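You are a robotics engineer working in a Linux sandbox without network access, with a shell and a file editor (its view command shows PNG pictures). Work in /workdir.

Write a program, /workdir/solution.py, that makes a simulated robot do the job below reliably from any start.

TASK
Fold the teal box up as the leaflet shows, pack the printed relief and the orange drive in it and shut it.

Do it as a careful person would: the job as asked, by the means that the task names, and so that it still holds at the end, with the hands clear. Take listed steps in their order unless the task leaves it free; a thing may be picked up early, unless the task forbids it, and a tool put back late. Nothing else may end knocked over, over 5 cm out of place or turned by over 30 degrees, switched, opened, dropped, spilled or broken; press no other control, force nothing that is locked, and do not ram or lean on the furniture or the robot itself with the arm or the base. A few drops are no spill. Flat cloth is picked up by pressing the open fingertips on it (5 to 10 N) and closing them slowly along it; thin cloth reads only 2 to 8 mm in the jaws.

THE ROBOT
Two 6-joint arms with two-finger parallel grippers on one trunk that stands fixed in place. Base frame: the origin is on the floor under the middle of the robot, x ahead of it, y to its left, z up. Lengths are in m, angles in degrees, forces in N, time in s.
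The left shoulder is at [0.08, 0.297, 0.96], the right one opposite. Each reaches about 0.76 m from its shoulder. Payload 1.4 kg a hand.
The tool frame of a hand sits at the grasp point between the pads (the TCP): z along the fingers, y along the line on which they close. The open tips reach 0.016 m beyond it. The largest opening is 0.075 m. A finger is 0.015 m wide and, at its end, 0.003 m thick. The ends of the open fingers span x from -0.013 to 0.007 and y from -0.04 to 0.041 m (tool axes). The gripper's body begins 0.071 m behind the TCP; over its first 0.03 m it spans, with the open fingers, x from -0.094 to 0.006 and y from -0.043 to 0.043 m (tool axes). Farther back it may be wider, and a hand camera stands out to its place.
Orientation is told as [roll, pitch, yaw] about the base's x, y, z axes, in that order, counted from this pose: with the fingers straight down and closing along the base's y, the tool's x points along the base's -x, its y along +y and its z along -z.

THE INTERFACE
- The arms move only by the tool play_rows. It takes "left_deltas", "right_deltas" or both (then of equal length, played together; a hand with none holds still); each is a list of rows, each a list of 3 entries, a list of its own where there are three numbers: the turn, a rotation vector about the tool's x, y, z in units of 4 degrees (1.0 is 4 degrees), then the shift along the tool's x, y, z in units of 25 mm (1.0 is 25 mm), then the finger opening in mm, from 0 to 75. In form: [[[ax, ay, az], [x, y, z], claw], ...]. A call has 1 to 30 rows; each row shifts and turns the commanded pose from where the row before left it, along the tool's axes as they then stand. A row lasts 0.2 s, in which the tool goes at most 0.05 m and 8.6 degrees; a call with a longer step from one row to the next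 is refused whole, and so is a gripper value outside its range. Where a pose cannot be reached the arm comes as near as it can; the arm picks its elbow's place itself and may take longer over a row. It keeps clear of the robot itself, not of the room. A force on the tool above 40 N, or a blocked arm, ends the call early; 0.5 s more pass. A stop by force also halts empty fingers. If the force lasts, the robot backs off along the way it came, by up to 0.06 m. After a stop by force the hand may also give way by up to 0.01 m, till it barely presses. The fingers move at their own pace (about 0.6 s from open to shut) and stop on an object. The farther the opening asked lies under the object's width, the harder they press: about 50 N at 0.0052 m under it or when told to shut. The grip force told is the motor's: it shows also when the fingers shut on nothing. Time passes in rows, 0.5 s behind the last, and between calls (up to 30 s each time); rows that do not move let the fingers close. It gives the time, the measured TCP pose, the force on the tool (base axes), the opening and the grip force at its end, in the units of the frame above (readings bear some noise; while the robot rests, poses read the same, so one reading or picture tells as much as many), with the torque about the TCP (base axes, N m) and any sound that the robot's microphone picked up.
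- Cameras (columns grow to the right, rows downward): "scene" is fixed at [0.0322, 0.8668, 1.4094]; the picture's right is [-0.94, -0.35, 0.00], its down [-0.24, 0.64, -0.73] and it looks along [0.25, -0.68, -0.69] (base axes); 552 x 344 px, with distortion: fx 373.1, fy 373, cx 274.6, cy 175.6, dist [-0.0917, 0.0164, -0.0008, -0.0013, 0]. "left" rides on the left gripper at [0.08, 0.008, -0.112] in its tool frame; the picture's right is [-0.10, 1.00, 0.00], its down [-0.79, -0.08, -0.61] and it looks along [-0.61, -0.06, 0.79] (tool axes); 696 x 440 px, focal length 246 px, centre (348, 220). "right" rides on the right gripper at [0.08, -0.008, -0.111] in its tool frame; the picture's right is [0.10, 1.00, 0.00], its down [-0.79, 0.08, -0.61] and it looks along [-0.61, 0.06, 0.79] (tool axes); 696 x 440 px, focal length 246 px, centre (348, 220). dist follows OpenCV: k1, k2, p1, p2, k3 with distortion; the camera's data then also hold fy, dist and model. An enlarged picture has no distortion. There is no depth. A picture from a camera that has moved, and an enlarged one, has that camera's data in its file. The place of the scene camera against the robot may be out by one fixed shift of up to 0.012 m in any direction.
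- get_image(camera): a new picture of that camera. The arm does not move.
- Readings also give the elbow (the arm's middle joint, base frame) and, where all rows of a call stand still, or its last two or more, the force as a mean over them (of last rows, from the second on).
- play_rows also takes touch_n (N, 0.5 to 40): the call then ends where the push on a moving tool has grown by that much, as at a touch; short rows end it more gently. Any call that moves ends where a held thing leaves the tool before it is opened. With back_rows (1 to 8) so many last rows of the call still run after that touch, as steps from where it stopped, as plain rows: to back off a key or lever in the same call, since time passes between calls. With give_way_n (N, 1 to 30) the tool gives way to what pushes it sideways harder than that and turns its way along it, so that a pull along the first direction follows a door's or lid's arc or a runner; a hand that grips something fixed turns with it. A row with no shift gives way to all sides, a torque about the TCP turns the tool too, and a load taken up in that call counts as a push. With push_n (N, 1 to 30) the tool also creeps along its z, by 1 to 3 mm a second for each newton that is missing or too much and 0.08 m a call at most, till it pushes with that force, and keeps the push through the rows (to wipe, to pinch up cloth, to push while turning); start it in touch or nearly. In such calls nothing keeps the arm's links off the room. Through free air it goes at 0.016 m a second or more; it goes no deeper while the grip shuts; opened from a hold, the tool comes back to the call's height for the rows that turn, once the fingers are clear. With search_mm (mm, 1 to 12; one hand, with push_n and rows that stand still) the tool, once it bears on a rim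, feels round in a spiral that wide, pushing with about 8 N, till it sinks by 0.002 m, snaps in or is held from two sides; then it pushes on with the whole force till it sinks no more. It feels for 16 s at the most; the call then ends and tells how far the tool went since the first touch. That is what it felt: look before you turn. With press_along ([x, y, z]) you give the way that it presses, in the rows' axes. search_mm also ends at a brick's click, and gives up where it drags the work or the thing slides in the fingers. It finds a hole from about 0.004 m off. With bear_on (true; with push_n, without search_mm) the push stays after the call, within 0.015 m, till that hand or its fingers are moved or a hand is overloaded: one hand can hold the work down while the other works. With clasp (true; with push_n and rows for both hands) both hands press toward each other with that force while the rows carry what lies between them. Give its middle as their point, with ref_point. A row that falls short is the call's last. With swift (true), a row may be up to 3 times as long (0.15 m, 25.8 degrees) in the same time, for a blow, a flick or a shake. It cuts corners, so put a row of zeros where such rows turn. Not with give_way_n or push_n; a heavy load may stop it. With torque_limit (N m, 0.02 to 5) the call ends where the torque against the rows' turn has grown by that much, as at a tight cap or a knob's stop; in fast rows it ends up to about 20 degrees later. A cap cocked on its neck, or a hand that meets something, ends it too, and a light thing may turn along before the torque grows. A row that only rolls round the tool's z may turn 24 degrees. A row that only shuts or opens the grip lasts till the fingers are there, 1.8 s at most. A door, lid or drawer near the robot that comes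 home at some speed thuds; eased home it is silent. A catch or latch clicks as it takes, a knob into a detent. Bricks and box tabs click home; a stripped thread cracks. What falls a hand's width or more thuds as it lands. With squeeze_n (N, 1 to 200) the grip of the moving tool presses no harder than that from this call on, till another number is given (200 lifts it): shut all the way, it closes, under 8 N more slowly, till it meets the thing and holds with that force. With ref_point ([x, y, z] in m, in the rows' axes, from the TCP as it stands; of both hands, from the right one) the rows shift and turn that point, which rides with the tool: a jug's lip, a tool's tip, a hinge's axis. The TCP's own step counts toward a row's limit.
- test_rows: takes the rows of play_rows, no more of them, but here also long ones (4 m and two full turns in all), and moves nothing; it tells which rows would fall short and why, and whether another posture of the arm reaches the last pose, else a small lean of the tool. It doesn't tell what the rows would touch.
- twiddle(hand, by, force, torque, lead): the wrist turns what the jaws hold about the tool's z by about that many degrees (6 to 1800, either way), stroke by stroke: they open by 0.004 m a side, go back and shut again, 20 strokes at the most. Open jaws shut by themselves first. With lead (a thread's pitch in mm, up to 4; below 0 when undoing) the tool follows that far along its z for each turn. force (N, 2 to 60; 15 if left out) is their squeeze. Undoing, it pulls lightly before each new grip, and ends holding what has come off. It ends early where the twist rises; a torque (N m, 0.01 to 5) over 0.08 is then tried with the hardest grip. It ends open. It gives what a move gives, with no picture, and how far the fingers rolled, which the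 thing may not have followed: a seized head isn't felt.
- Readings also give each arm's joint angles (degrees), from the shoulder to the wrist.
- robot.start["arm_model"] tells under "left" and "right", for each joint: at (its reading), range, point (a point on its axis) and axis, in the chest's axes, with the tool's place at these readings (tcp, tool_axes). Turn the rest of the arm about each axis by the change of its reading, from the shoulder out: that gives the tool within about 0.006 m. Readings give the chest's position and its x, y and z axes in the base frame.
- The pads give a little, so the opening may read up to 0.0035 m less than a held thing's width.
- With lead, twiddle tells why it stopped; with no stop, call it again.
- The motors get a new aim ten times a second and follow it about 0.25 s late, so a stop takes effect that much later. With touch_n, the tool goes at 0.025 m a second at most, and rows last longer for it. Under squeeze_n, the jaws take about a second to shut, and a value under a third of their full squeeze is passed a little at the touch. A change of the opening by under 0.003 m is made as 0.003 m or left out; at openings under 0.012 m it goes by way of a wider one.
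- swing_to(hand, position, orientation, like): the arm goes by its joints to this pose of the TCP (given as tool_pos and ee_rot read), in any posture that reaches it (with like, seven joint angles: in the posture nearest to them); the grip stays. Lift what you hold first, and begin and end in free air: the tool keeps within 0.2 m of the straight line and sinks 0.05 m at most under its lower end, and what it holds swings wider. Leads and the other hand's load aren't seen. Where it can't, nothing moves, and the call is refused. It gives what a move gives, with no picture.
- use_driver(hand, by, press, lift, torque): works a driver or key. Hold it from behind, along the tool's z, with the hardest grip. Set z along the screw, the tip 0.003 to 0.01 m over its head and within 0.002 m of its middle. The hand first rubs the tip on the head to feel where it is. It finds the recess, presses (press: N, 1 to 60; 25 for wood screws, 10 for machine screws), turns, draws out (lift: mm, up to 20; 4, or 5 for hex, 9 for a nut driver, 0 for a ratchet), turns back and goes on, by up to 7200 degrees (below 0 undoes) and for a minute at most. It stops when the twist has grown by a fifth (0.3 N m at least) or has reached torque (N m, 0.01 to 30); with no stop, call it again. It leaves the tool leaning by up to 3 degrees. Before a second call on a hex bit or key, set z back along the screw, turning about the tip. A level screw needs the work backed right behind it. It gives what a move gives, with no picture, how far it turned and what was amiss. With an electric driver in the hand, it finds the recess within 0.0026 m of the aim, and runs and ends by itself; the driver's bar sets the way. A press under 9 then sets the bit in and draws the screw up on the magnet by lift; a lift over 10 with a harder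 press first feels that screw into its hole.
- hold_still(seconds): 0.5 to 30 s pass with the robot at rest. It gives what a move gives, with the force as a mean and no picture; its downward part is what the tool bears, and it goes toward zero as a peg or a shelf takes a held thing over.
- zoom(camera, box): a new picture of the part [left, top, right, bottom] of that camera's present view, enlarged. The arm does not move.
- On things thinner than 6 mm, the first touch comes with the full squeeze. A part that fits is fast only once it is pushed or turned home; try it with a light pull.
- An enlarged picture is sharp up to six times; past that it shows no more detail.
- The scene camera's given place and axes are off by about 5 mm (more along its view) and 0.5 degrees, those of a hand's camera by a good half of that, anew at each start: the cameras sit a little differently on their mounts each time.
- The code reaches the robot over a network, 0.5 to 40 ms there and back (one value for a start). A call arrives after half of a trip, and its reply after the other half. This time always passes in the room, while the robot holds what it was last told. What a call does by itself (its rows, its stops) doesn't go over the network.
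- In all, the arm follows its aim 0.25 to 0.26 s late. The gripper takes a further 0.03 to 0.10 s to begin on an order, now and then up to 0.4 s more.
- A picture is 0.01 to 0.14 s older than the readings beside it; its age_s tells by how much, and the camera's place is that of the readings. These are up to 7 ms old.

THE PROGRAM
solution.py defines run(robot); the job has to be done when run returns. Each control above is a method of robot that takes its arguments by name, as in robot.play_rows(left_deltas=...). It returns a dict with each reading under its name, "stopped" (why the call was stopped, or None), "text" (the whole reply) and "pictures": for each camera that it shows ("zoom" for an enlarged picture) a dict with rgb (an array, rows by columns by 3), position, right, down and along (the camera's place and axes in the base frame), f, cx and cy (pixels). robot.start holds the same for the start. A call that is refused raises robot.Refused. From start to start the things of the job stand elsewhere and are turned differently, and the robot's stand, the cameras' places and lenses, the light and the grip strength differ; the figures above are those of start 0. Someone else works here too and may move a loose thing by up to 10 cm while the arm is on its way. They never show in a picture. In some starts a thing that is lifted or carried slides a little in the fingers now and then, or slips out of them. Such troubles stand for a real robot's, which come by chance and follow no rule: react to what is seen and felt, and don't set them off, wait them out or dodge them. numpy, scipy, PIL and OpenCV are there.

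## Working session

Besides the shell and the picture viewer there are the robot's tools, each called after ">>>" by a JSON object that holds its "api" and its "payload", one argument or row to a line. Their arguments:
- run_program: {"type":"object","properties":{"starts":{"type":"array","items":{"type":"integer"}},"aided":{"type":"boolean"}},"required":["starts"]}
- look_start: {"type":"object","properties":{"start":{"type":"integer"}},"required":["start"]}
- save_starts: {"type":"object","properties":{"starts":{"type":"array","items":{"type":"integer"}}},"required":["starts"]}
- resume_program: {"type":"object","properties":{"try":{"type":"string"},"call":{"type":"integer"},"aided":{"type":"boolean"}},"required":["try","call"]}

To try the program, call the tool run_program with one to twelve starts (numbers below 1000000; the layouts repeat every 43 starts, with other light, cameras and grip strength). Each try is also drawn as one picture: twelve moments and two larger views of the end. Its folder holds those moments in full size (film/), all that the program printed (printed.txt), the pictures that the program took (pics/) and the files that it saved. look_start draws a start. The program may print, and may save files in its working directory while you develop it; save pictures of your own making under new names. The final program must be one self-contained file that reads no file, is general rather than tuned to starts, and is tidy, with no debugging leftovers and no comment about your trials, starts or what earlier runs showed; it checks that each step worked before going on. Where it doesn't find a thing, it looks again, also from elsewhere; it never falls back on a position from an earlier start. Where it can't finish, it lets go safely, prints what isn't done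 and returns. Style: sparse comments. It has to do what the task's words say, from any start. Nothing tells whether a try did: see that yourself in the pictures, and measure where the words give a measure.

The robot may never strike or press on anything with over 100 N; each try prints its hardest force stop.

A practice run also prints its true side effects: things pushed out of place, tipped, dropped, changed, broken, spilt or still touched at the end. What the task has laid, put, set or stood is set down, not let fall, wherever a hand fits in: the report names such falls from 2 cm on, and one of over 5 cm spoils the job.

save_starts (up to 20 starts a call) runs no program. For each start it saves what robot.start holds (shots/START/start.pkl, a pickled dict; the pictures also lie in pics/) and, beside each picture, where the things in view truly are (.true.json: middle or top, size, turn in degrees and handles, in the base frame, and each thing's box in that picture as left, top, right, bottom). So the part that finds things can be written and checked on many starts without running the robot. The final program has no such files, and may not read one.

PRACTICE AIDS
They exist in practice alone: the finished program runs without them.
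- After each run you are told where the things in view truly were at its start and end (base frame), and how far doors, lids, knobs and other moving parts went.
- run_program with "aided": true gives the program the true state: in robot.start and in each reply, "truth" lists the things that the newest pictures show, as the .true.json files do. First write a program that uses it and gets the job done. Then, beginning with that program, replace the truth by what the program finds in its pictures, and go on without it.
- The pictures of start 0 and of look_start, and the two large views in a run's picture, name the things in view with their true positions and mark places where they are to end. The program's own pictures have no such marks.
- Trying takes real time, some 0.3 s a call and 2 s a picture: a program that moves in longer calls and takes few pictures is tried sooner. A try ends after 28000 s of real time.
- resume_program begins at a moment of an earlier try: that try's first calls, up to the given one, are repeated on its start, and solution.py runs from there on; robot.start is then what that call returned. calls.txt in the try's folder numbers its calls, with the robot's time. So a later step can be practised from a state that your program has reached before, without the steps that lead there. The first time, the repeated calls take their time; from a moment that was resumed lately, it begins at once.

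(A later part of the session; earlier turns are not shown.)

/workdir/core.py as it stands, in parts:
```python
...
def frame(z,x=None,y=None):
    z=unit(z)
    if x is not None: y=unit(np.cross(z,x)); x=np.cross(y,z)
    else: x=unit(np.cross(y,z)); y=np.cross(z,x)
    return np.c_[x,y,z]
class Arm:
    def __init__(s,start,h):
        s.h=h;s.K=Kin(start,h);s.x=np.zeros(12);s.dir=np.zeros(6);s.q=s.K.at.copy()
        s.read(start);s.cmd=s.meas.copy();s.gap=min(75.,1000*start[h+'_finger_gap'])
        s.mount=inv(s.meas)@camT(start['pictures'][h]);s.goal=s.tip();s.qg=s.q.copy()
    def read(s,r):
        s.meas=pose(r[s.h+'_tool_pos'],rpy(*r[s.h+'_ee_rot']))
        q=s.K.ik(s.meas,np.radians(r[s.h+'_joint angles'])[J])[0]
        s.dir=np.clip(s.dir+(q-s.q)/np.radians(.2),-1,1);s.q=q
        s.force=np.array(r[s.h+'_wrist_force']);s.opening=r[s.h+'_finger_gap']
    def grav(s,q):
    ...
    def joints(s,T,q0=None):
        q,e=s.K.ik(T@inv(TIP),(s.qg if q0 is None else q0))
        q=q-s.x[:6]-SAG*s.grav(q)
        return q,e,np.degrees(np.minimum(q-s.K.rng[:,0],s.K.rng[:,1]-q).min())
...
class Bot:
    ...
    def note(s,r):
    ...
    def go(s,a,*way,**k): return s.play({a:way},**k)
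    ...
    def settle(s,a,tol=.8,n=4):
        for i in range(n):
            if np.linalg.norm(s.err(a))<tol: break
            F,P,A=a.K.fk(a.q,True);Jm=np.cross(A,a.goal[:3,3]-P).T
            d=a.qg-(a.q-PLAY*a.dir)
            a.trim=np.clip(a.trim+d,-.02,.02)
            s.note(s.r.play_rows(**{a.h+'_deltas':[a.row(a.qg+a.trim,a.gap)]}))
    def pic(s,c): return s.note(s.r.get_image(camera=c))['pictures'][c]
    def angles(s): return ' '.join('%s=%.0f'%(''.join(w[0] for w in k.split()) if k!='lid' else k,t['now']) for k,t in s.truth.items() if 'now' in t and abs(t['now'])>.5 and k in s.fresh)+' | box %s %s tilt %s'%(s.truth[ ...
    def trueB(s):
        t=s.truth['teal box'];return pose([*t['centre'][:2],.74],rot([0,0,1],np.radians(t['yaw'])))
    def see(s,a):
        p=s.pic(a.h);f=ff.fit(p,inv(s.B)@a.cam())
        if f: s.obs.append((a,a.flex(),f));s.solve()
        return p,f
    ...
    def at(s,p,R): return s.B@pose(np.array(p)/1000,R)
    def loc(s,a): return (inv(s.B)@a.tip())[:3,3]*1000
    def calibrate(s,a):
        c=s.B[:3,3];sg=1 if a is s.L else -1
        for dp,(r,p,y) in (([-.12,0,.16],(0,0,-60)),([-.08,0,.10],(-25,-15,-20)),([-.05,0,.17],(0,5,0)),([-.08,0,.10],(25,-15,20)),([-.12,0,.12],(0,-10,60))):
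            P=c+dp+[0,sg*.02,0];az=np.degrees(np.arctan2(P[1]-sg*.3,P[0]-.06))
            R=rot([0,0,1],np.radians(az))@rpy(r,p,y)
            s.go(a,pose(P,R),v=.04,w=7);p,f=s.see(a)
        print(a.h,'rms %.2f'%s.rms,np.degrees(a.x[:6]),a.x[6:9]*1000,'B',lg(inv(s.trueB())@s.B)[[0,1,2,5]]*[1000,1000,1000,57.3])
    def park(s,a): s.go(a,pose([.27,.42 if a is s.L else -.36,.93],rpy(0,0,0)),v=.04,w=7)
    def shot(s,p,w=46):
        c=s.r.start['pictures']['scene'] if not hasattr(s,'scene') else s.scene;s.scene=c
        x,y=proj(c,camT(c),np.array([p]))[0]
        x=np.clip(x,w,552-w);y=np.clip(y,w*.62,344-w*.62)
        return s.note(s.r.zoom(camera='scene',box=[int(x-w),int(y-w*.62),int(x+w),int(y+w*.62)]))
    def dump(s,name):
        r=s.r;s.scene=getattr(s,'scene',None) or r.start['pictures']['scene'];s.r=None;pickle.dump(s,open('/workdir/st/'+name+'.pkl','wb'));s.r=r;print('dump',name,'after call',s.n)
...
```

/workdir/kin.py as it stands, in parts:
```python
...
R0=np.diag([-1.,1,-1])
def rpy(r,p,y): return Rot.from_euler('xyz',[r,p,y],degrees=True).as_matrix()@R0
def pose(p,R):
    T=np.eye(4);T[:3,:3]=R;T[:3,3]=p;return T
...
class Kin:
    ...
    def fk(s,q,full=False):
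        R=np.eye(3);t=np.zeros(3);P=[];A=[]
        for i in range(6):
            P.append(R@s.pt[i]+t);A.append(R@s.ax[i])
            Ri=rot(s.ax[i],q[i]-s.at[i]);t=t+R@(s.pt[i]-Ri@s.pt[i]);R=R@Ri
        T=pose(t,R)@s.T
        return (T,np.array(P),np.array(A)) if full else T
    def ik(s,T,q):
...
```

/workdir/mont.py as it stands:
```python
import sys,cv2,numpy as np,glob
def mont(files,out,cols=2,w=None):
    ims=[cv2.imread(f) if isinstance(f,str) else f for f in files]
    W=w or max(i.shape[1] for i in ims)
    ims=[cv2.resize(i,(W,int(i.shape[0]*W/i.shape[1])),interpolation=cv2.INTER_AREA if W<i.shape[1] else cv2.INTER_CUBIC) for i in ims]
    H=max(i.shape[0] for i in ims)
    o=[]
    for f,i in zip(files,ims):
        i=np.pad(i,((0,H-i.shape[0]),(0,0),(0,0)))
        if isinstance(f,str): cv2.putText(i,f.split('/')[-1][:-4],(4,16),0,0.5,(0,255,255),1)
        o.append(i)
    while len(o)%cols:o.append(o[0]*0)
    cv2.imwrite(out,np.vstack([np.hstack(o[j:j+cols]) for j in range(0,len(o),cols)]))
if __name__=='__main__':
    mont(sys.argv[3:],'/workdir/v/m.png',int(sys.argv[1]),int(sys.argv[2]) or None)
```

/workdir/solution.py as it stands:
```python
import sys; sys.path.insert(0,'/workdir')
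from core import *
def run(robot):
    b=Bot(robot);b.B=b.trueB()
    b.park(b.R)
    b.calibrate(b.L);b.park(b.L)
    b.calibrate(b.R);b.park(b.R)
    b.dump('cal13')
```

```bash
cd /workdir; python3 - <<'E'
s=open('core.py').read()
s=s.replace("""            s.go(a,pose(P,R),v=.04,w=7);p,f=s.see(a)""","""            for i in range(30):
                q,e,m=a.joints(pose(P,R),a.K.at)
                if e<1e-3 and m>8 and q[2]>.5: break
                P=P-.01*np.array([np.cos(np.radians(az)),np.sin(np.radians(az)),0])
            s.go(a,pose(P,R),v=.04,w=7);p,f=s.see(a)""")
s=s.replace("([-.05,0,.17],(0,5,0))","([-.05,0,.15],(0,0,0))")
open('core.py','w').write(s)
E
cat > mock.py <<'E'
import pickle,json,sys,numpy as np
from kin import *
class Mock:
    class Refused(Exception): pass
    def __init__(s,st):
        s.start=pickle.load(open(f'/workdir/shots/{st}/start.pkl','rb'));T={}
        for c in ('scene','left','right'):
            for t in json.load(open(f'/workdir/shots/{st}/pics/000_{c}.true.json'))['things']: T[t['name']]=t
        s.start['truth']=list(T.values());s.K={h:Kin(s.start,h) for h in('left','right')};s.q={h:s.K[h].at for h in s.K}
        s.T={h:pose(s.start[h+'_tool_pos'],rpy(*s.start[h+'_ee_rot'])) for h in s.K};s.g={h:75 for h in s.K};s.t=0;s.hist=[]
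    def sync(s,b):
        for a in b.arms: s.T[a.h]=a.cmd.copy();s.q[a.h]=a.q.copy();s.g[a.h]=a.gap
    def reply(s):
        r=dict(stopped=None,text='',clock=s.t,truth=s.start['truth'],pictures={})
        for h in s.K:
            T=s.K[h].fk(s.q[h]);q=np.insert(np.degrees(s.q[h]),2,0)
            r.update({h+'_tool_pos':T[:3,3],h+'_ee_rot':Rot.from_matrix(T[:3,:3]@R0).as_euler('xyz',degrees=True),h+'_joint angles':q,h+'_wrist_force':[0,0,0],h+'_torque':[0,0,0],h+'_finger_gap':s.g[h]/1000,h+'_grip_force':0})
        return r
    def play_rows(s,**k):
        for h in s.K:
            for a,d,g in k.get(h+'_deltas',[]):
                if np.linalg.norm(a)*4>8.6 or np.linalg.norm(d)>2: raise s.Refused('step')
                s.T[h]=s.T[h]@pose(np.array(d)*.025,Rot.from_rotvec(np.array(a)*4,degrees=True).as_matrix());s.g[h]=g
                s.q[h]=s.K[h].ik(s.T[h],s.q[h])[0];s.t+=.2
        s.t+=.5;return s.reply()
    def hold_still(s,seconds): return s.reply()
    def get_image(s,camera): return dict(pictures={camera:dict(s.start['pictures'][camera],rgb=s.start['pictures'][camera]['rgb']*0)},truth=s.start['truth'])
    def zoom(s,camera,box): return dict(pictures={'zoom':s.start['pictures'][camera]},truth=s.start['truth'])
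if __name__=='__main__':
    import core,runpy
    m=Mock(int(sys.argv[1]));core.Bot.dump=lambda s,n:None;core.Bot.rms=0
    ld=core.load
    def load(r,n):
        b=ld(r,n);r.sync(b);return b
    core.load=load
    runpy.run_path('solution.py')['run'](m);print('time',m.t)
E
python3 mock.py 13
```

```text
left rms 0.00 [0. 0. 0. 0. 0. 0.] [0. 0. 0.] B [ 0.  0.  0. -0.]
right rms 0.00 [0. 0. 0. 0. 0. 0.] [0. 0. 0.] B [ 0.  0.  0. -0.]
time 27.899999999999952
```

```bash
cd /workdir; cat > solution.py <<'E'
import sys; sys.path.insert(0,'/workdir')
from core import *
def run(robot):
    b=Bot(robot);b.B=b.trueB()
    b.park(b.R)
    b.calibrate(b.L);b.park(b.L)
    b.calibrate(b.R);b.park(b.R)
    b.pic('scene')
    b.dump('cal13')
    L,R=b.L,b.R
    Rp=frame([0,-.3,-1],x=[0,1,0])
    b.go(L,b.at([0,110,60],Rp),b.at([0,110,12],Rp));b.settle(L)
    for z in (6,3,0,-3,-6,-10,-15):
        b.go(L,b.at([0,110,z],Rp),lead=0);print(z,b.loc(L),L.force)
    b.dump('pin13')
    t=np.radians(30)
    Rf=frame([np.sin(t),0,-np.cos(t)],x=[0,-1,0])
    b.go(R,(b.at([-134,-40,60],Rf),0),b.at([-134,-40,8],Rf));b.settle(R);print(b.loc(R))
    b.go(R,b.at([-134,-40,-2],Rf));print(b.loc(R),R.force)
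    b.go(R,b.at([-120,-40,-1],Rf),v=.005);print(b.loc(R),R.force)
    b.shot((b.B@[-.1,-.04,.02,1])[:3]);print(b.angles())
    for th in (8,16,25,35,50,65,80,100,120):
        r=np.interp(th,[0,30,70],[38,38,30]);a=np.radians(th)
        b.go(R,b.at([-81.5-r*np.cos(a)-1-3*np.sin(a),-40,r*np.sin(a)-1*np.cos(a)],Rf),v=.005);print(th,b.loc(R),R.force,b.loc(L),b.angles())
        if th in(16,35,65,120): b.shot((b.B@[-.1,-.04,.02,1])[:3])
    b.go(R,b.at([-140,-40,50],Rf));print(b.angles())
    b.note(robot.hold_still(seconds=5));print(b.angles());b.shot((b.B@[-.1,-.04,.02,1])[:3])
E
python3 mock.py 13 | grep -i -E "reach|error|time"
```

```text
time 53.20000000000009
```

>>> {"api": "run_program", "payload": {
  "starts": [13],
  "aided": true
}}

```text
start 13: the program ran to its end; ended at 66 s after 60 calls; force stops 0; side effects: scan box back is still touched; picture: runs/012_start13/film.png
truly, at the start (base frame, m): teal box middle [0.419, 0.055, 0.741], turned -10.0 degrees; printed relief middle [0.403, -0.168, 0.752], turned 171.0 degrees; teal box inside top [0.419, 0.056, 0.743], turned -10.0 degrees; orange drive middle [0.538, -0.239, 0.749], turned 114.0 degrees; teal box left side middle [0.317, 0.073, 0.741], turned to 0.0 degrees (shut 90.0, open 0.0); teal box left back ear middle [0.337, 0.179, 0.741], turned to 0.0 degrees (shut 90.0, open 0.0); teal box left front ear middle [0.298, -0.035, 0.741], turned to -0.0 degrees (shut 90.0, open 0.0); teal box back wall middle [0.438, 0.161, 0.741], turned to -0.0 degrees (shut 90.0, open 0.0); teal box front wall middle [0.399, -0.052, 0.741], turned to -0.0 degrees (shut 90.0, open 0.0); teal box wall top middle [0.395, -0.076, 0.741], turned to 0.0 degrees (shut 90.0, open 0.0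); teal box inner wall middle [0.39, -0.1, 0.741], turned to 0.0 degrees (shut 90.0, open 0.0); teal box right side middle [0.52, 0.036, 0.741], turned to 0.0 degrees (shut 90.0, open 0.0); teal box left lid wing middle [0.365, 0.282, 0.741], turned to 0.0 degrees (shut 90.0, open 0.0); teal box right back ear middle [0.539, 0.142, 0.741], turned to 0.0 degrees (shut 90.0, open 0.0); teal box lid middle [0.457, 0.262, 0.741], turned to 0.0 degrees (shut 90.0, open 0.0); teal box right front ear middle [0.5, -0.072, 0.741], turned to -0.0 degrees (shut 90.0, open 0.0)
truly, at the end (base frame, m): teal box middle [0.419, 0.055, 0.741], turned -10.0 degrees; printed relief middle [0.403, -0.168, 0.752], turned 171.0 degrees; teal box inside top [0.42, 0.056, 0.743], turned -10.0 degrees; orange drive middle [0.538, -0.239, 0.749], turned 114.0 degrees; teal box back wall middle [0.439, 0.161, 0.741], turned to -0.0 degrees (shut 90.0, open 0.0); teal box left side middle [0.318, 0.073, 0.742], turned to 0.0 degrees (shut 90.0, open 0.0); teal box lid middle [0.457, 0.262, 0.742], turned to 0.1 degrees (shut 90.0, open 0.0); teal box left back ear middle [0.337, 0.179, 0.742], turned to 0.0 degrees (shut 90.0, open 0.0); teal box left front ear middle [0.298, -0.036, 0.742], turned to -0.0 degrees (shut 90.0, open 0.0); teal box right back ear middle [0.54, 0.142, 0.741], turned to 0.0 degrees (shut 90.0, open 0.0); teal box left lid wing middle [0.366, 0.282, 0.742], turned to 0.0 degrees (shut 90.0, open 0.0); teal box right lid wing middle [0.55, 0.248, 0.742], turned to 0.0 degrees (shut 90.0, open 0.0); teal box right side middle [0.521, 0.036, 0.742], turned to 0.0 degrees (shut 90.0, open 0.0); teal box front wall middle [0.4, -0.052, 0.742], turned to -0.0 degrees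 (shut 90.0, open 0.0); teal box wall top middle [0.396, -0.077, 0.742], turned to -0.0 degrees (shut 90.0, open 0.0); teal box lid flap middle [0.475, 0.359, 0.742], turned to -0.0 degrees (shut 90.0, open 0.0)
truly, parts that move: teal box left side turns from 90 (shut) to 0 (open) degrees: 0 at the start, 0 to 0 on the way, 0 at the end; teal box left back ear turns from 90 (shut) to 0 (open) degrees: 0 at the start, 0 to 0 on the way, 0 at the end; teal box left front ear turns from 90 (shut) to 0 (open) degrees: -0 at the start, -0 to -0 on the way, -0 at the end; teal box back wall turns from 90 (shut) to 0 (open) degrees: -0 at the start, -0 to -0 on the way, -0 at the end; teal box front wall turns from 90 (shut) to 0 (open) degrees: -0 at the start, -0 to -0 on the way, -0 at the end; teal box wall top turns from 90 (shut) to 0 (open) degrees: 0 at the start, 0 to 0 on the way, -0 at the end; teal box inner wall turns from 90 (shut) to 0 (open) degrees: 0 at the start, 0 to 0 on the way, -0 at the end; teal box right side turns from 90 (shut) to 0 (open) degrees: 0 at the start, 0 to 0 on the way, 0 at the end
left rms 0.42 [ 0.  -0.8  0.  -0.1 -0.8 -0.4] [-0.1 -0.6 -2.2] B [-2.6 -4.7  2.1 -1.3]
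right rms 0.43 [-0.5 -1.2  1.1  0.9  2.1  0.7] [ 2.7 -2.8 -2.9] B [-3.8 -8.8  1.2 -0.9]
dump cal13 after call 24
6 [ -0.7 109.6   8.6] [-2.2  0.6 -0.2]
3 [ -2.6 110.2   3.2] [-0.7 -0.3  0.8]
0 [ -2.2 110.    3. ] [-1.2  0.2  0.8]
-3 [ -2.  110.3   2.6] [-3.2  0.   3.1]
-6 [ -2.  110.1   2.5] [-2.   0.8  4.2]
-10 [ -2.1 110.1   2.4] [-2.2  1.4  5.3]
-15 [ -2.2 110.1   1.9] [-3.   0.7  9.7]
dump pin13 after call 36
[-134.6  -40.3    8.4]
[-133.9  -39.9    1.6] [-0.8 -1.3  3.9]
[-123.2  -40.     2.2] [-2.9 -0.1  1.5]
 | box [0.419, 0.055, 0.741] -10.0 tilt 0
8 [-123.4  -40.     2.8] [ 0.1 -1.1  0.5] [ -2. 110.   2.]  | box [0.419, 0.055, 0.741] -10.0 tilt 0
16 [-121.7  -39.4    8.4] [ 0.8  0.4 -0.8] [ -2. 110.   2.]  | box [0.419, 0.055, 0.741] -10.0 tilt 0
25 [-118.1  -39.7   12.9] [-0.3  0.4  0.1] [ -2. 110.   2.]  | box [0.419, 0.055, 0.741] -10.0 tilt 0
35 [-114.1  -38.7   20. ] [0.3 1.3 0.5] [ -2. 110.   2.]  | box [0.419, 0.055, 0.741] -10.0 tilt 0
50 [-105.4  -39.8   24.6] [-0.7  0.  -2.3] [ -2. 110.   2.]  | box [0.419, 0.055, 0.741] -10.0 tilt 0
65 [-97.8 -39.3  26.6] [ 0.3 -0.5  0.2] [ -2. 110.   2.]  | box [0.419, 0.055, 0.741] -10.0 tilt 0
80 [-89.7 -42.4  27.1] [ 0.6 -0.2  0.7] [ -2. 110.   2.]  | box [0.419, 0.055, 0.741] -10.0 tilt 0
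100 [-79.5 -39.9  30. ] [ 0.5 -0.1 -0.5] [ -2. 110.   2.]  | box [0.419, 0.055, 0.741] -10.0 tilt 0
120 [-69.5 -39.4  26. ] [-0.4 -0.6 -0.2] [ -2. 110.   2.]  | box [0.419, 0.055, 0.741] -10.0 tilt 0
 | box [0.419, 0.055, 0.741] -10.0 tilt 0
 | box [0.419, 0.055, 0.741] -10.0 tilt 0
```

```bash
cd /workdir; python3 mont.py 3 0 runs/012_start13/pics/*zoom.png
```

```text
(no output)
```

View /workdir/v/m.png

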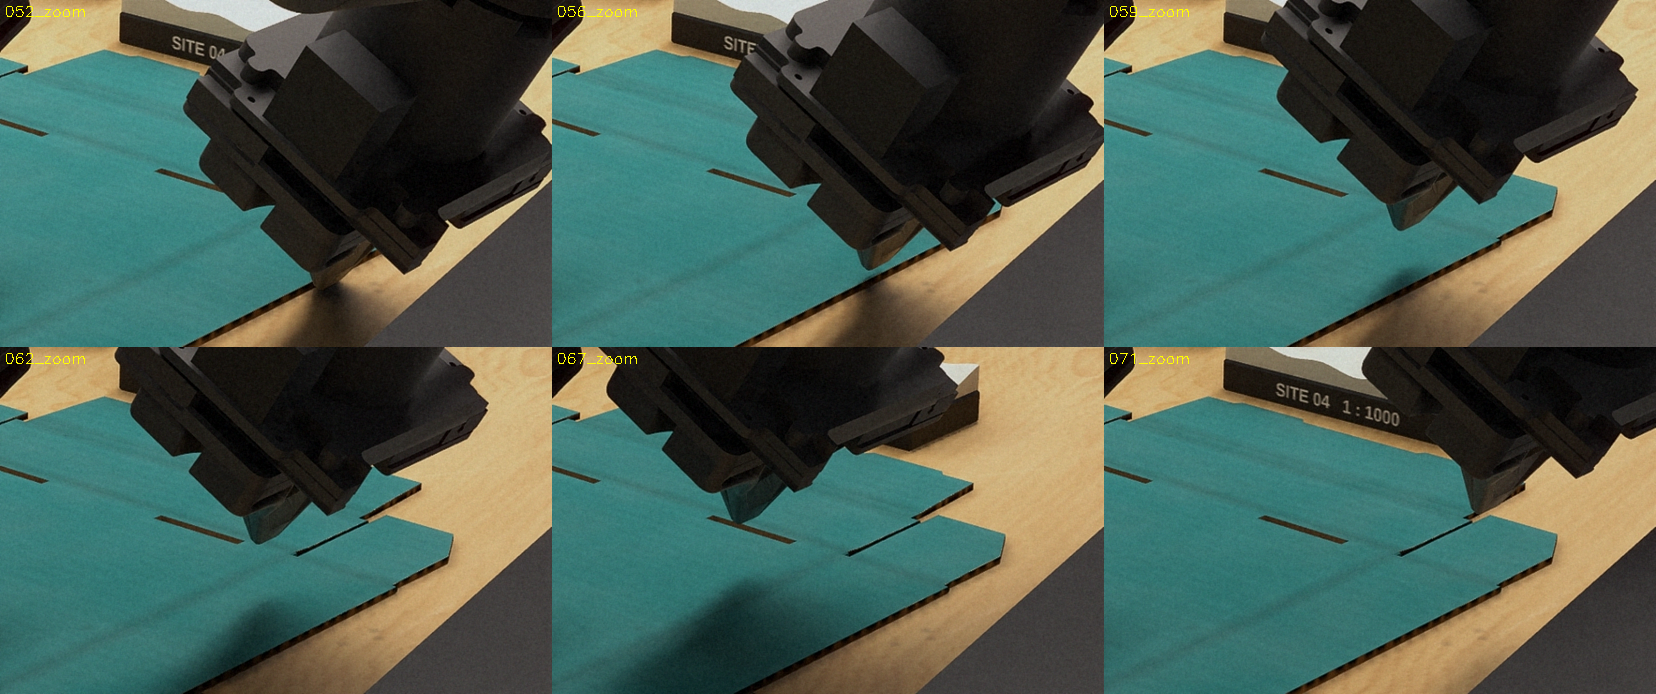

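```bash
cd /workdir; sed -n '22,37p' runs/012_start13/calls.txt | tr '\n' ';'; cat > solution.py <<'E'
import sys; sys.path.insert(0,'/workdir')
from core import *
def run(robot):
    b=load(robot,'pin13');L,R=b.L,b.R
    b.pic('scene')
    for tilt in (0,30,50):
      for pre in (8,14,22):
        t=np.radians(tilt)
        Rf=frame([np.sin(t),0,-np.cos(t)],x=[0,-1,0])
        b.go(R,(b.at([-136,-20,40],Rf),0),b.at([-136,-20,8],Rf))
        b.go(R,b.at([-135,-20,-3],Rf),b.at([-125+pre,-20,-2],Rf),v=.005);o=[b.loc(R),R.force]
        for z in (6,14):
            b.go(R,b.at([-125+pre,-20,z],Rf),v=.004);o+=[b.loc(R),b.truth['left side']['now']]
        b.go(R,b.at([-145,-20,14],Rf));print(tilt,pre,*o,b.angles())
E
python3 mock.py 13 | grep -i -E "reach|error|time"
```

```text
22 26.0 s get_image;23 30.2 s play_rows;24 30.2 s get_image;25 34.1 s play_rows;26 34.9 s play_rows;27 35.6 s play_rows;28 36.3 s play_rows;29 37.0 s play_rows;30 37.8 s play_rows;31 38.5 s play_rows;32 39.2 s play_rows;33 39.9 s play_rows;34 40.6 s play_rows;35 41.4 s play_rows;36 42.1 s play_rows;37 45.9 s play_rows;time 57.10000000000016
```

>>> {"api": "resume_program", "payload": {
  "try": "runs/012_start13",
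  "call": 36,
  "aided": true
}}

```text
start 13: the program ran to its end; ended at 98 s after 46 calls; force stops 0; side effects: scan box back is still touched; picture: runs/013_start13/film.png
truly, at the start (base frame, m): teal box middle [0.419, 0.055, 0.741], turned -10.0 degrees; printed relief middle [0.403, -0.168, 0.752], turned 171.0 degrees; teal box inside top [0.419, 0.056, 0.743], turned -10.0 degrees; orange drive middle [0.538, -0.239, 0.749], turned 114.0 degrees; teal box left side middle [0.317, 0.073, 0.741], turned to 0.0 degrees (shut 90.0, open 0.0); teal box left back ear middle [0.337, 0.179, 0.741], turned to 0.0 degrees (shut 90.0, open 0.0); teal box left front ear middle [0.298, -0.035, 0.741], turned to -0.0 degrees (shut 90.0, open 0.0); teal box back wall middle [0.438, 0.161, 0.741], turned to -0.0 degrees (shut 90.0, open 0.0); teal box front wall middle [0.399, -0.052, 0.741], turned to -0.0 degrees (shut 90.0, open 0.0); teal box wall top middle [0.395, -0.076, 0.741], turned to 0.0 degrees (shut 90.0, open 0.0); teal box inner wall middle [0.39, -0.1, 0.741], turned to 0.0 degrees (shut 90.0, open 0.0); teal box right side middle [0.52, 0.036, 0.741], turned to 0.0 degrees (shut 90.0, open 0.0); teal box left lid wing middle [0.365, 0.282, 0.741], turned to 0.0 degrees (shut 90.0, open 0.0); teal box right back ear middle [0.539, 0.142, 0.741], turned to 0.0 degrees (shut 90.0, open 0.0); teal box lid middle [0.457, 0.262, 0.741], turned to 0.0 degrees (shut 90.0, open 0.0); teal box right front ear middle [0.5, -0.072, 0.741], turned to -0.0 degrees (shut 90.0, open 0.0)
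truly, at the end (base frame, m): teal box middle [0.426, 0.055, 0.741], turned -8.0 degrees; printed relief middle [0.403, -0.168, 0.752], turned 171.0 degrees; teal box inside top [0.426, 0.057, 0.743], turned -8.0 degrees; orange drive middle [0.538, -0.239, 0.749], turned 114.0 degrees; teal box back wall middle [0.441, 0.162, 0.741], turned to -0.0 degrees (shut 90.0, open 0.0); teal box left side middle [0.324, 0.069, 0.742], turned to 0.9 degrees (shut 90.0, open 0.0); teal box left back ear middle [0.339, 0.176, 0.742], turned to 0.9 degrees (shut 90.0, open 0.0); teal box lid middle [0.456, 0.264, 0.742], turned to 0.1 degrees (shut 90.0, open 0.0); teal box right back ear middle [0.543, 0.147, 0.742], turned to 0.9 degrees (shut 90.0, open 0.0); teal box left front ear middle [0.309, -0.04, 0.742], turned to -0.0 degrees (shut 90.0, open 0.0); teal box left lid wing middle [0.364, 0.28, 0.742], turned to 0.0 degrees (shut 90.0, open 0.0); teal box right lid wing middle [0.549, 0.254, 0.742], turned to 0.0 degrees (shut 90.0, open 0.0); teal box right side middle [0.528, 0.04, 0.742], turned to 0.0 degrees (shut 90.0, open 0.0); teal box lid flap middle [0.47, 0.362, 0.742], turned to -0.0 degrees (shut 90.0, open 0.0); teal box front wall middle [0.411, -0.052, 0.742], turned to -0.0 degrees (shut 90.0, open 0.0); teal box wall top middle [0.407, -0.077, 0.742], turned to -0.0 degrees (shut 90.0, open 0.0)
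truly, parts that move: teal box left side turns from 90 (shut) to 0 (open) degrees: 0 at the start, 0 to 1.8 on the way, 0.9 at the end; teal box left back ear turns from 90 (shut) to 0 (open) degrees: 0 at the start, 0 to 3.3 on the way, 0.9 at the end; teal box left front ear turns from 90 (shut) to 0 (open) degrees: -0 at the start, -0 to -0 on the way, -0 at the end; teal box back wall turns from 90 (shut) to 0 (open) degrees: -0 at the start, -0 to 3.6 on the way, -0 at the end; teal box front wall turns from 90 (shut) to 0 (open) degrees: -0 at the start, -0 to -0 on the way, -0 at the end; teal box wall top turns from 90 (shut) to 0 (open) degrees: 0 at the start, 0 to 0 on the way, -0 at the end; teal box inner wall turns from 90 (shut) to 0 (open) degrees: 0 at the start, 0 to 0 on the way, 0 at the end; teal box right side turns from 90 (shut) to 0 (open) degrees: 0 at the start, 0 to 0 on the way, 0 at the end
0 8 [-124.4  -20.4   -0.2] [-2.7 -0.8  0.6] [-122.2  -19.5    7. ] 0.5 [-121.8  -19.3   13.9] 0.5  | box [0.419, 0.055, 0.741] -10.0 tilt 0
0 14 [-123.5  -20.7   -0.1] [-3.3 -0.5  0.7] [-123.   -20.7    2. ] 0.5 [-113.4  -17.9   12.5] 1.1 ls=1 lbe=1 rbe=1 | box [0.42, 0.054, 0.742] -10.0 tilt 0
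0 22 [-121.9  -20.8   -0.3] [-4.2 -0.3  1.2] [-120.   -21.2    1.2] 1.1 [-119.9  -21.3    8.2] 1.8 ls=1 lbe=1 rbe=1 | box [0.422, 0.054, 0.742] -10.0 tilt 0
30 8 [-120.2  -17.6    2.1] [-2.  -0.3  1.8] [-120.1  -19.8    3.9] 1.2 [-119.   -19.1   14.6] 1.2 ls=1 lbe=1 rbe=1 | box [0.422, 0.054, 0.741] -9.0 tilt 0
30 14 [-119.3  -18.3    1.9] [-4.5 -0.9  2.3] [-119.4  -18.9    3.3] 1.1 [-113.3  -19.6   12.8] 1.1 ls=1 lbe=1 rbe=1 | box [0.422, 0.054, 0.741] -9.0 tilt 0
30 22 [-118.4  -16.8    1.9] [-5.9  2.5  4.5] [-116.4  -17.5    2.6] 1.0 [-105.7  -18.7   13.6] 1.0 ls=1 lbe=1 rbe=1 | box [0.426, 0.055, 0.741] -8.0 tilt 0
50 8 [-139.5  -19.2   28.3] [-0.3 -0.3  1. ] [-140.6  -22.7   29.8] 0.9 [-140.3  -22.5   37.9] 0.9 ls=1 lbe=1 rbe=1 | box [0.426, 0.055, 0.741] -8.0 tilt 0
50 14 [-144.   -18.5   32.1] [0.5 0.  0.7] [-144.8  -21.5   33.6] 0.9 [-144.2  -22.2   42.4] 0.9 ls=1 lbe=1 rbe=1 | box [0.426, 0.055, 0.741] -8.0 tilt 0
50 22 [-113.1  -19.4   30.4] [-0.4 -0.6  0.2] [-113.3  -19.7   34.5] 0.9 [-112.5  -20.5   40.8] 0.9 ls=1 lbe=1 rbe=1 | box [0.426, 0.055, 0.741] -8.0 tilt 0
```

```bash
cd /workdir; cat > solution.py <<'E'
import sys; sys.path.insert(0,'/workdir')
from core import *
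def run(robot):
    b=load(robot,'pin13');L,R=b.L,b.R
    b.pic('scene')
    Rp=frame([0,-.5,-1],x=[0,1,0])
    b.go(L,b.at([0,110,30],Rp),b.at([-10,45,30],Rp),b.at([-10,45,-25],Rp),v=.02);print(b.loc(L),L.force)
    b.dump('pin13b')
    t=np.radians(15)
    Rf=frame([np.sin(t),.45,-np.cos(t)],x=[0,-1,0])
    V=-60
    b.go(R,(b.at([-136,V,50],Rf),0),b.at([-136,V,8],Rf))
    b.go(R,b.at([-135,V,-3],Rf),b.at([-105,V,-2],Rf),v=.005);print(b.loc(R),R.force)
    for th in (8,16,25,35,50,65,80,100,120):
        r=np.interp(th,[0,30,70],[22,22,28]);a=np.radians(th)
        b.go(R,b.at([-81.5-r*np.cos(a)-1-3*np.sin(a),V,np.interp(th,[0,30,70],[42,36,28])*np.sin(a)-1*np.cos(a)],Rf),v=.005);print(th,b.loc(R),R.force,b.loc(L),b.angles())
    b.pic('scene')
    b.go(R,b.at([-140,V,50],Rf));print(b.angles())
    b.note(robot.hold_still(seconds=5));print(b.angles())
E
python3 mock.py 13 | grep -i -E "reach|error|time"
```

```text
time 17.49999999999999
```

>>> {"api": "resume_program", "payload": {
  "try": "runs/012_start13",
  "call": 36,
  "aided": true
}}

```text
start 13: the program ran to its end; ended at 66 s after 16 calls; force stops 0; side effects: scan box is still touched; picture: runs/014_start13/film.png
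truly, at the start (base frame, m): teal box middle [0.419, 0.055, 0.741], turned -10.0 degrees; printed relief middle [0.403, -0.168, 0.752], turned 171.0 degrees; teal box inside top [0.419, 0.056, 0.743], turned -10.0 degrees; orange drive middle [0.538, -0.239, 0.749], turned 114.0 degrees; teal box left side middle [0.317, 0.073, 0.741], turned to 0.0 degrees (shut 90.0, open 0.0); teal box left back ear middle [0.337, 0.179, 0.741], turned to 0.0 degrees (shut 90.0, open 0.0); teal box left front ear middle [0.298, -0.035, 0.741], turned to -0.0 degrees (shut 90.0, open 0.0); teal box back wall middle [0.438, 0.161, 0.741], turned to -0.0 degrees (shut 90.0, open 0.0); teal box front wall middle [0.399, -0.052, 0.741], turned to -0.0 degrees (shut 90.0, open 0.0); teal box wall top middle [0.395, -0.076, 0.741], turned to 0.0 degrees (shut 90.0, open 0.0); teal box inner wall middle [0.39, -0.1, 0.741], turned to 0.0 degrees (shut 90.0, open 0.0); teal box right side middle [0.52, 0.036, 0.741], turned to 0.0 degrees (shut 90.0, open 0.0); teal box left lid wing middle [0.365, 0.282, 0.741], turned to 0.0 degrees (shut 90.0, open 0.0); teal box right back ear middle [0.539, 0.142, 0.741], turned to 0.0 degrees (shut 90.0, open 0.0); teal box lid middle [0.457, 0.262, 0.741], turned to 0.0 degrees (shut 90.0, open 0.0); teal box right front ear middle [0.5, -0.072, 0.741], turned to -0.0 degrees (shut 90.0, open 0.0)
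truly, at the end (base frame, m): teal box middle [0.42, 0.054, 0.741], turned -10.0 degrees; printed relief middle [0.403, -0.168, 0.752], turned 171.0 degrees; teal box inside top [0.42, 0.056, 0.743], turned -10.0 degrees; teal box back wall middle [0.439, 0.161, 0.742], turned to 0.3 degrees (shut 90.0, open 0.0); teal box left front ear middle [0.299, -0.037, 0.742], turned to 0.0 degrees (shut 90.0, open 0.0); teal box left side middle [0.318, 0.072, 0.741], turned to 0.1 degrees (shut 90.0, open 0.0); teal box left back ear middle [0.337, 0.178, 0.742], turned to 0.1 degrees (shut 90.0, open 0.0); teal box right side middle [0.522, 0.036, 0.742], turned to 0.1 degrees (shut 90.0, open 0.0); teal box right back ear middle [0.54, 0.142, 0.742], turned to 0.1 degrees (shut 90.0, open 0.0); teal box lid middle [0.457, 0.262, 0.742], turned to -0.4 degrees (shut 90.0, open 0.0); teal box front wall middle [0.401, -0.053, 0.742], turned to 0.1 degrees (shut 90.0, open 0.0); teal box wall top middle [0.397, -0.077, 0.742], turned to -0.0 degrees (shut 90.0, open 0.0); teal box left lid wing middle [0.365, 0.281, 0.742], turned to 0.0 degrees (shut 90.0, open 0.0); teal box inner wall middle [0.393, -0.101, 0.742], turned to -0.0 degrees (shut 90.0, open 0.0); teal box right lid wing middle [0.549, 0.249, 0.742], turned to 0.0 degrees (shut 90.0, open 0.0); teal box right front ear middle [0.502, -0.073, 0.742], turned to 0.1 degrees (shut 90.0, open 0.0)
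truly, parts that move: teal box left side turns from 90 (shut) to 0 (open) degrees: 0 at the start, 0 to 0.3 on the way, 0.1 at the end; teal box left back ear turns from 90 (shut) to 0 (open) degrees: 0 at the start, 0 to 0.1 on the way, 0.1 at the end; teal box left front ear turns from 90 (shut) to 0 (open) degrees: -0 at the start, -0 to -0 on the way, 0 at the end; teal box back wall turns from 90 (shut) to 0 (open) degrees: -0 at the start, -0 to 0.5 on the way, 0.3 at the end; teal box front wall turns from 90 (shut) to 0 (open) degrees: -0 at the start, -0 to 0.1 on the way, 0.1 at the end; teal box wall top turns from 90 (shut) to 0 (open) degrees: 0 at the start, 0 to 0 on the way, -0 at the end; teal box inner wall turns from 90 (shut) to 0 (open) degrees: 0 at the start, 0 to 0 on the way, -0 at the end; teal box right side turns from 90 (shut) to 0 (open) degrees: 0 at the start, 0 to 0.1 on the way, 0.1 at the end
[-10.9  46.1   2.4] [-4.2  4.4 16.6]
dump pin13b after call 38
[-132.6  -61.7    2.5] [-8.4 -2.3  9.9]
8 [-127.1  -61.5    4.3] [-1.1 -1.3  0. ] [-11.1  45.2   2.4] lid=-1 | box [0.419, 0.054, 0.741] -10.0 tilt 0
16 [-123.   -61.8    5.7] [-2.3  0.8  0.2] [-10.8  44.9   2.5]  | box [0.42, 0.054, 0.741] -10.0 tilt 0
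25 [-107.4  -57.1   14.8] [ 1.  1. -1.] [-10.7  44.9   2.5]  | box [0.42, 0.054, 0.741] -10.0 tilt 0
35 [-105.4  -57.    20.6] [ 0.3  0.1 -0.2] [-10.7  44.9   2.5]  | box [0.42, 0.054, 0.741] -10.0 tilt 0
50 [-103.4  -58.    22.8] [0.  0.5 0. ] [-10.7  44.9   2.5]  | box [0.42, 0.054, 0.741] -10.0 tilt 0
65 [-97.5 -58.5  25. ] [-0.7 -0.6 -0.8] [-10.7  44.9   2.5]  | box [0.42, 0.054, 0.741] -10.0 tilt 0
80 [-88.8 -56.2  28.6] [ 0.1 -0.5 -0.4] [-10.7  44.7   2.5]  | box [0.42, 0.054, 0.741] -10.0 tilt 0
100 [-79.4 -60.   27.3] [-1.  -1.7  1.4] [-10.7  44.7   2.5]  | box [0.42, 0.054, 0.741] -10.0 tilt 0
120 [-68.7 -57.3  25.9] [-0.5 -1.3  0. ] [-10.7  44.6   2.5]  | box [0.42, 0.054, 0.741] -10.0 tilt 0
 | box [0.42, 0.054, 0.741] -10.0 tilt 0
 | box [0.42, 0.054, 0.741] -10.0 tilt 0
```

```bash
cd /workdir; cat > solution.py <<'E'
import sys; sys.path.insert(0,'/workdir')
from core import *
def run(robot):
    b=load(robot,'cal13');L,R=b.L,b.R
    b.pic('scene')
    def P(u,z,phi,gap):
        t=np.radians(phi);Rf=frame([-np.sin(t),0,-np.cos(t)],x=[0,1,0])
        return b.at([u-gap/2*np.cos(t),0,z+gap/2*np.sin(t)],Rf)
    def st(): return '%s %s gap %.1f %.1f'%(b.loc(L),L.force,L.opening*1000,b.last['left_grip_force'])+' '+b.angles()
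    b.go(L,(P(-60,50,-2,70),70),P(-60,10,-2,70));b.settle(L)
    b.go(L,P(-60,-20,-2,70),v=.01);print(st())
    L.gap=0
    b.go(L,P(-60,-20,-2,64),P(-60,-20,-2,64),P(-60,-20,-2,64),P(-60,-20,-2,64),squeeze_n=7);print(st())
    b.shot((b.B@[-.1,0,.02,1])[:3]);b.pic('scene')
    for th in (10,20,30,40,50,60):
        a=np.radians(th);x,z=22+42*np.cos(a),42*np.sin(a)
        b.go(L,P(-60,-20,np.degrees(np.arctan2(z,x)),np.hypot(x,z)),w=2.5);print(th,st())
    b.shot((b.B@[-.1,0,.02,1])[:3]);b.pic('scene')
    L.gap=75
    b.go(L,L.goal,L.goal,L.goal);print(st())
    b.note(robot.hold_still(seconds=5));print(st())
    b.go(L,P(-60,60,0,70));print(st())
E
python3 mock.py 13 | grep -i -E "reach|error|time"
```

```text
REACH left [331.8  62.9 738. ] 0.0116 -0.2 [ 38.9  74.8  47.2  88.2  75.  -66.5]
REACH left [332.8  62.7 738.7] 0.0478 -0.1 [ 38.5  79.4  38.2  88.1  74.3 -67.5]
REACH left [333.8  62.5 739.4] 0.1008 -0.1 [ 38.1  89.5  16.6  88.1  73.7 -68.5]Traceback (most recent call last):
  File "/workdir/mock.py", line 36, in <module>
    runpy.run_path('solution.py')['run'](m);print('time',m.t)
    ~~~~~~~~~~~~~~~~~~~~~~~~~~~~~~~~~~~~^^^
  File "solution.py", line 17, in run
    b.go(L,P(-60,-20,np.degrees(np.arctan2(z,x)),np.hypot(x,z)),w=2.5);print(th,st())
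    ~~~~^^^^^^^^^^^^^^^^^^^^^^^^^^^^^^^^^^^^^^^^^^^^^^^^^^^^^^^^^^^^^^
  File "/workdir/core.py", line 84, in go
    def go(s,a,*way,**k): return s.play({a:way},**k)
                                 ~~~~~~^^^^^^^^^^^^^
  File "/workdir/core.py", line 82, in play
    r=s.note(s.r.play_rows(**{a.h+'_deltas':R[i:i+30] for a,R in rows.items()},**k))
             ~~~~~~~~~~~~~^^^^^^^^^^^^^^^^^^^^^^^^^^^^^^^^^^^^^^^^^^^^^^^^^^^^^^^^^
  File "/workdir/mock.py", line 22, in play_rows
    if np.linalg.norm(a)*4>8.6 or np.linalg.norm(d)>2: raise s.Refused('step')
                                                       ^^^^^^^^^^^^^^^^^^^^^^^
Mock.Refused: step
```

>>> {"api": "resume_program", "payload": {
  "try": "runs/012_start13",
  "call": 24,
  "aided": true
}}

```text
start 13: the program crashed; ended at 46 s after 16 calls; force stops 0; side effects: scan box is still touched; picture: runs/015_start13/film.png
truly, at the start (base frame, m): teal box middle [0.419, 0.055, 0.741], turned -10.0 degrees; printed relief middle [0.403, -0.168, 0.752], turned 171.0 degrees; teal box inside top [0.419, 0.056, 0.743], turned -10.0 degrees; orange drive middle [0.538, -0.239, 0.749], turned 114.0 degrees; teal box left side middle [0.317, 0.073, 0.741], turned to 0.0 degrees (shut 90.0, open 0.0); teal box left back ear middle [0.337, 0.179, 0.741], turned to 0.0 degrees (shut 90.0, open 0.0); teal box left front ear middle [0.298, -0.035, 0.741], turned to -0.0 degrees (shut 90.0, open 0.0); teal box back wall middle [0.438, 0.161, 0.741], turned to -0.0 degrees (shut 90.0, open 0.0); teal box front wall middle [0.399, -0.052, 0.741], turned to -0.0 degrees (shut 90.0, open 0.0); teal box wall top middle [0.395, -0.076, 0.741], turned to 0.0 degrees (shut 90.0, open 0.0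); teal box inner wall middle [0.39, -0.1, 0.741], turned to 0.0 degrees (shut 90.0, open 0.0); teal box right side middle [0.52, 0.036, 0.741], turned to 0.0 degrees (shut 90.0, open 0.0); teal box left lid wing middle [0.365, 0.282, 0.741], turned to 0.0 degrees (shut 90.0, open 0.0); teal box right back ear middle [0.539, 0.142, 0.741], turned to 0.0 degrees (shut 90.0, open 0.0); teal box lid middle [0.457, 0.262, 0.741], turned to 0.0 degrees (shut 90.0, open 0.0); teal box right front ear middle [0.5, -0.072, 0.741], turned to -0.0 degrees (shut 90.0, open 0.0)
truly, at the end (base frame, m): teal box middle [0.405, 0.055, 0.741], turned -12.0 degrees; printed relief middle [0.403, -0.168, 0.752], turned 171.0 degrees; teal box inside top [0.405, 0.056, 0.743], turned -12.0 degrees; orange drive middle [0.538, -0.239, 0.749], turned 114.0 degrees; teal box left side middle [0.304, 0.076, 0.742], turned to 0.2 degrees (shut 90.0, open 0.0); teal box left back ear middle [0.326, 0.181, 0.742], turned to 0.0 degrees (shut 90.0, open 0.0); teal box left front ear middle [0.281, -0.032, 0.742], turned to 0.1 degrees (shut 90.0, open 0.0); teal box front wall middle [0.382, -0.051, 0.742], turned to 0.0 degrees (shut 90.0, open 0.0); teal box back wall middle [0.427, 0.161, 0.742], turned to 0.1 degrees (shut 90.0, open 0.0); teal box wall top middle [0.377, -0.076, 0.742], turned to -0.0 degrees (shut 90.0, open 0.0); teal box right side middle [0.506, 0.033, 0.742], turned to 0.1 degrees (shut 90.0, open 0.0); teal box inner wall middle [0.372, -0.1, 0.742], turned to -0.0 degrees (shut 90.0, open 0.0); teal box right back ear middle [0.528, 0.139, 0.742], turned to 0.1 degrees (shut 90.0, open 0.0); teal box right front ear middle [0.483, -0.075, 0.742], turned to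 0.0 degrees (shut 90.0, open 0.0); teal box left lid wing middle [0.358, 0.284, 0.742], turned to 0.0 degrees (shut 90.0, open 0.0); teal box lid middle [0.449, 0.261, 0.742], turned to -0.1 degrees (shut 90.0, open 0.0)
truly, parts that move: teal box left side turns from 90 (shut) to 0 (open) degrees: 0 at the start, 0 to 11.7 on the way, 0.2 at the end; teal box left back ear turns from 90 (shut) to 0 (open) degrees: 0 at the start, 0 to 0 on the way, 0 at the end; teal box left front ear turns from 90 (shut) to 0 (open) degrees: -0 at the start, -0 to 0.1 on the way, 0.1 at the end; teal box back wall turns from 90 (shut) to 0 (open) degrees: -0 at the start, -0 to 0.1 on the way, 0.1 at the end; teal box front wall turns from 90 (shut) to 0 (open) degrees: -0 at the start, -0 to -0 on the way, 0 at the end; teal box wall top turns from 90 (shut) to 0 (open) degrees: 0 at the start, 0 to 0 on the way, -0 at the end; teal box inner wall turns from 90 (shut) to 0 (open) degrees: 0 at the start, 0 to 0 on the way, -0 at the end; teal box right side turns from 90 (shut) to 0 (open) degrees: 0 at the start, 0 to 0.1 on the way, 0.1 at the end
[-95.8  -0.2   0.4] [-1.2  0.4 13.3] gap 69.0 0.2  | box [0.419, 0.055, 0.741] -10.0 tilt 0
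[-93.3  -0.1  -0.1] [-4.  -0.5 13.8] gap 61.0 9.5  | box [0.418, 0.055, 0.741] -11.0 tilt 0
10 [-93.3  -0.2   4.6] [-3.9  0.9 10.4] gap 60.6 7.1 ls=12 | box [0.418, 0.055, 0.741] -11.0 tilt 0
20 [-87.8  -0.9   6.3] [-1.1  0.8  8.8] gap 39.7 0.1  | box [0.414, 0.054, 0.741] -11.0 tilt 0
30 [-85.2  -0.3   6.4] [-1.1  0.8  5.4] gap 23.9 0.1  | box [0.41, 0.054, 0.741] -11.0 tilt 0
40 [-84.7  -1.9   4. ] [ 2.1 -2.4  3.9] gap 0.0 0.2  | box [0.405, 0.055, 0.741] -12.0 tilt 0
50 [-84.1  -0.4   3.9] [-1.2  1.   2.6] gap 0.0 0.0  | box [0.405, 0.055, 0.741] -12.0 tilt 0
REACH left [331.8  62.9 738. ] 0.0116 -0.2 [ 38.9  74.8  47.2  88.2  75.  -66.5]
REACH left [332.8  62.7 738.7] 0.0478 -0.1 [ 38.5  79.4  38.2  88.1  74.3 -67.5]
REACH left [333.8  62.5 739.4] 0.1008 -0.1 [ 38.1  89.5  16.6  88.1  73.7 -68.5]
Traceback (most recent call last):
  File "solution.py", line 17, in run
    b.go(L,P(-60,-20,np.degrees(np.arctan2(z,x)),np.hypot(x,z)),w=2.5);print(th,st())
    ~~~~^^^^^^^^^^^^^^^^^^^^^^^^^^^^^^^^^^^^^^^^^^^^^^^^^^^^^^^^^^^^^^
  File "/workdir/core.py", line 84, in go
    def go(s,a,*way,**k): return s.play({a:way},**k)
                                 ~~~~~~^^^^^^^^^^^^^
  File "/workdir/core.py", line 82, in play
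    r=s.note(s.r.play_rows(**{a.h+'_deltas':R[i:i+30] for a,R in rows.items()},**k))
             ~~~~~~~~~~~~~^^^^^^^^^^^^^^^^^^^^^^^^^^^^^^^^^^^^^^^^^^^^^^^^^^^^^^^^^
Refused: row 3 steps farther than a row can; nothing moved
```

```bash
cd /workdir; cat >> core.py <<'E'
def tipzoom(b,a,w=110,cx=348,cy=185):
    return b.note(b.r.zoom(camera=a.h,box=[cx-w,int(cy-w*.632),cx+w,int(cy+w*.632)]))
E
cat > solution.py <<'E'
import sys; sys.path.insert(0,'/workdir')
from core import *
def run(robot):
    b=load(robot,'cal13');L,R=b.L,b.R
    b.pic('scene')
    def P(u,z,phi,gap):
        t=np.radians(phi);Rf=frame([-np.sin(t),0,-np.cos(t)],x=[0,1,0])
        return b.at([u-gap/2*np.cos(t),0,z+gap/2*np.sin(t)],Rf)
    def st(): return '%s %s gap %.1f %.1f'%(b.loc(L),L.force,L.opening*1000,b.last['left_grip_force'])+' '+b.angles()
    b.go(L,(P(-60,50,-4,70),70),P(-60,10,-4,70));b.settle(L)
    b.go(L,P(-60,-30,-4,70),v=.01);print(st())
    L.gap=0
    b.go(L,*[P(-60,-30,-4,64)]*4,squeeze_n=14);print(st())
    tipzoom(b,L,60,410,180)
    for th in (5,10,15,20,25,30,40):
        a=np.radians(th);x,z=20+42*np.cos(a),42*np.sin(a)-3
        b.go(L,P(-60,-30,np.degrees(np.arctan2(z,x)),np.hypot(x,z)),w=2.5);print(th,st())
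        if L.opening<.045: break
        tipzoom(b,L,60,410,180)
    L.gap=75
    b.go(L,L.goal,L.goal,L.goal);print(st())
    b.note(robot.hold_still(seconds=5));print(st())
    b.go(L,P(-60,60,0,70));print(st())
E
python3 mock.py 13 | grep -i -E "reach|error|time"
```

```text
time 10.299999999999997
```

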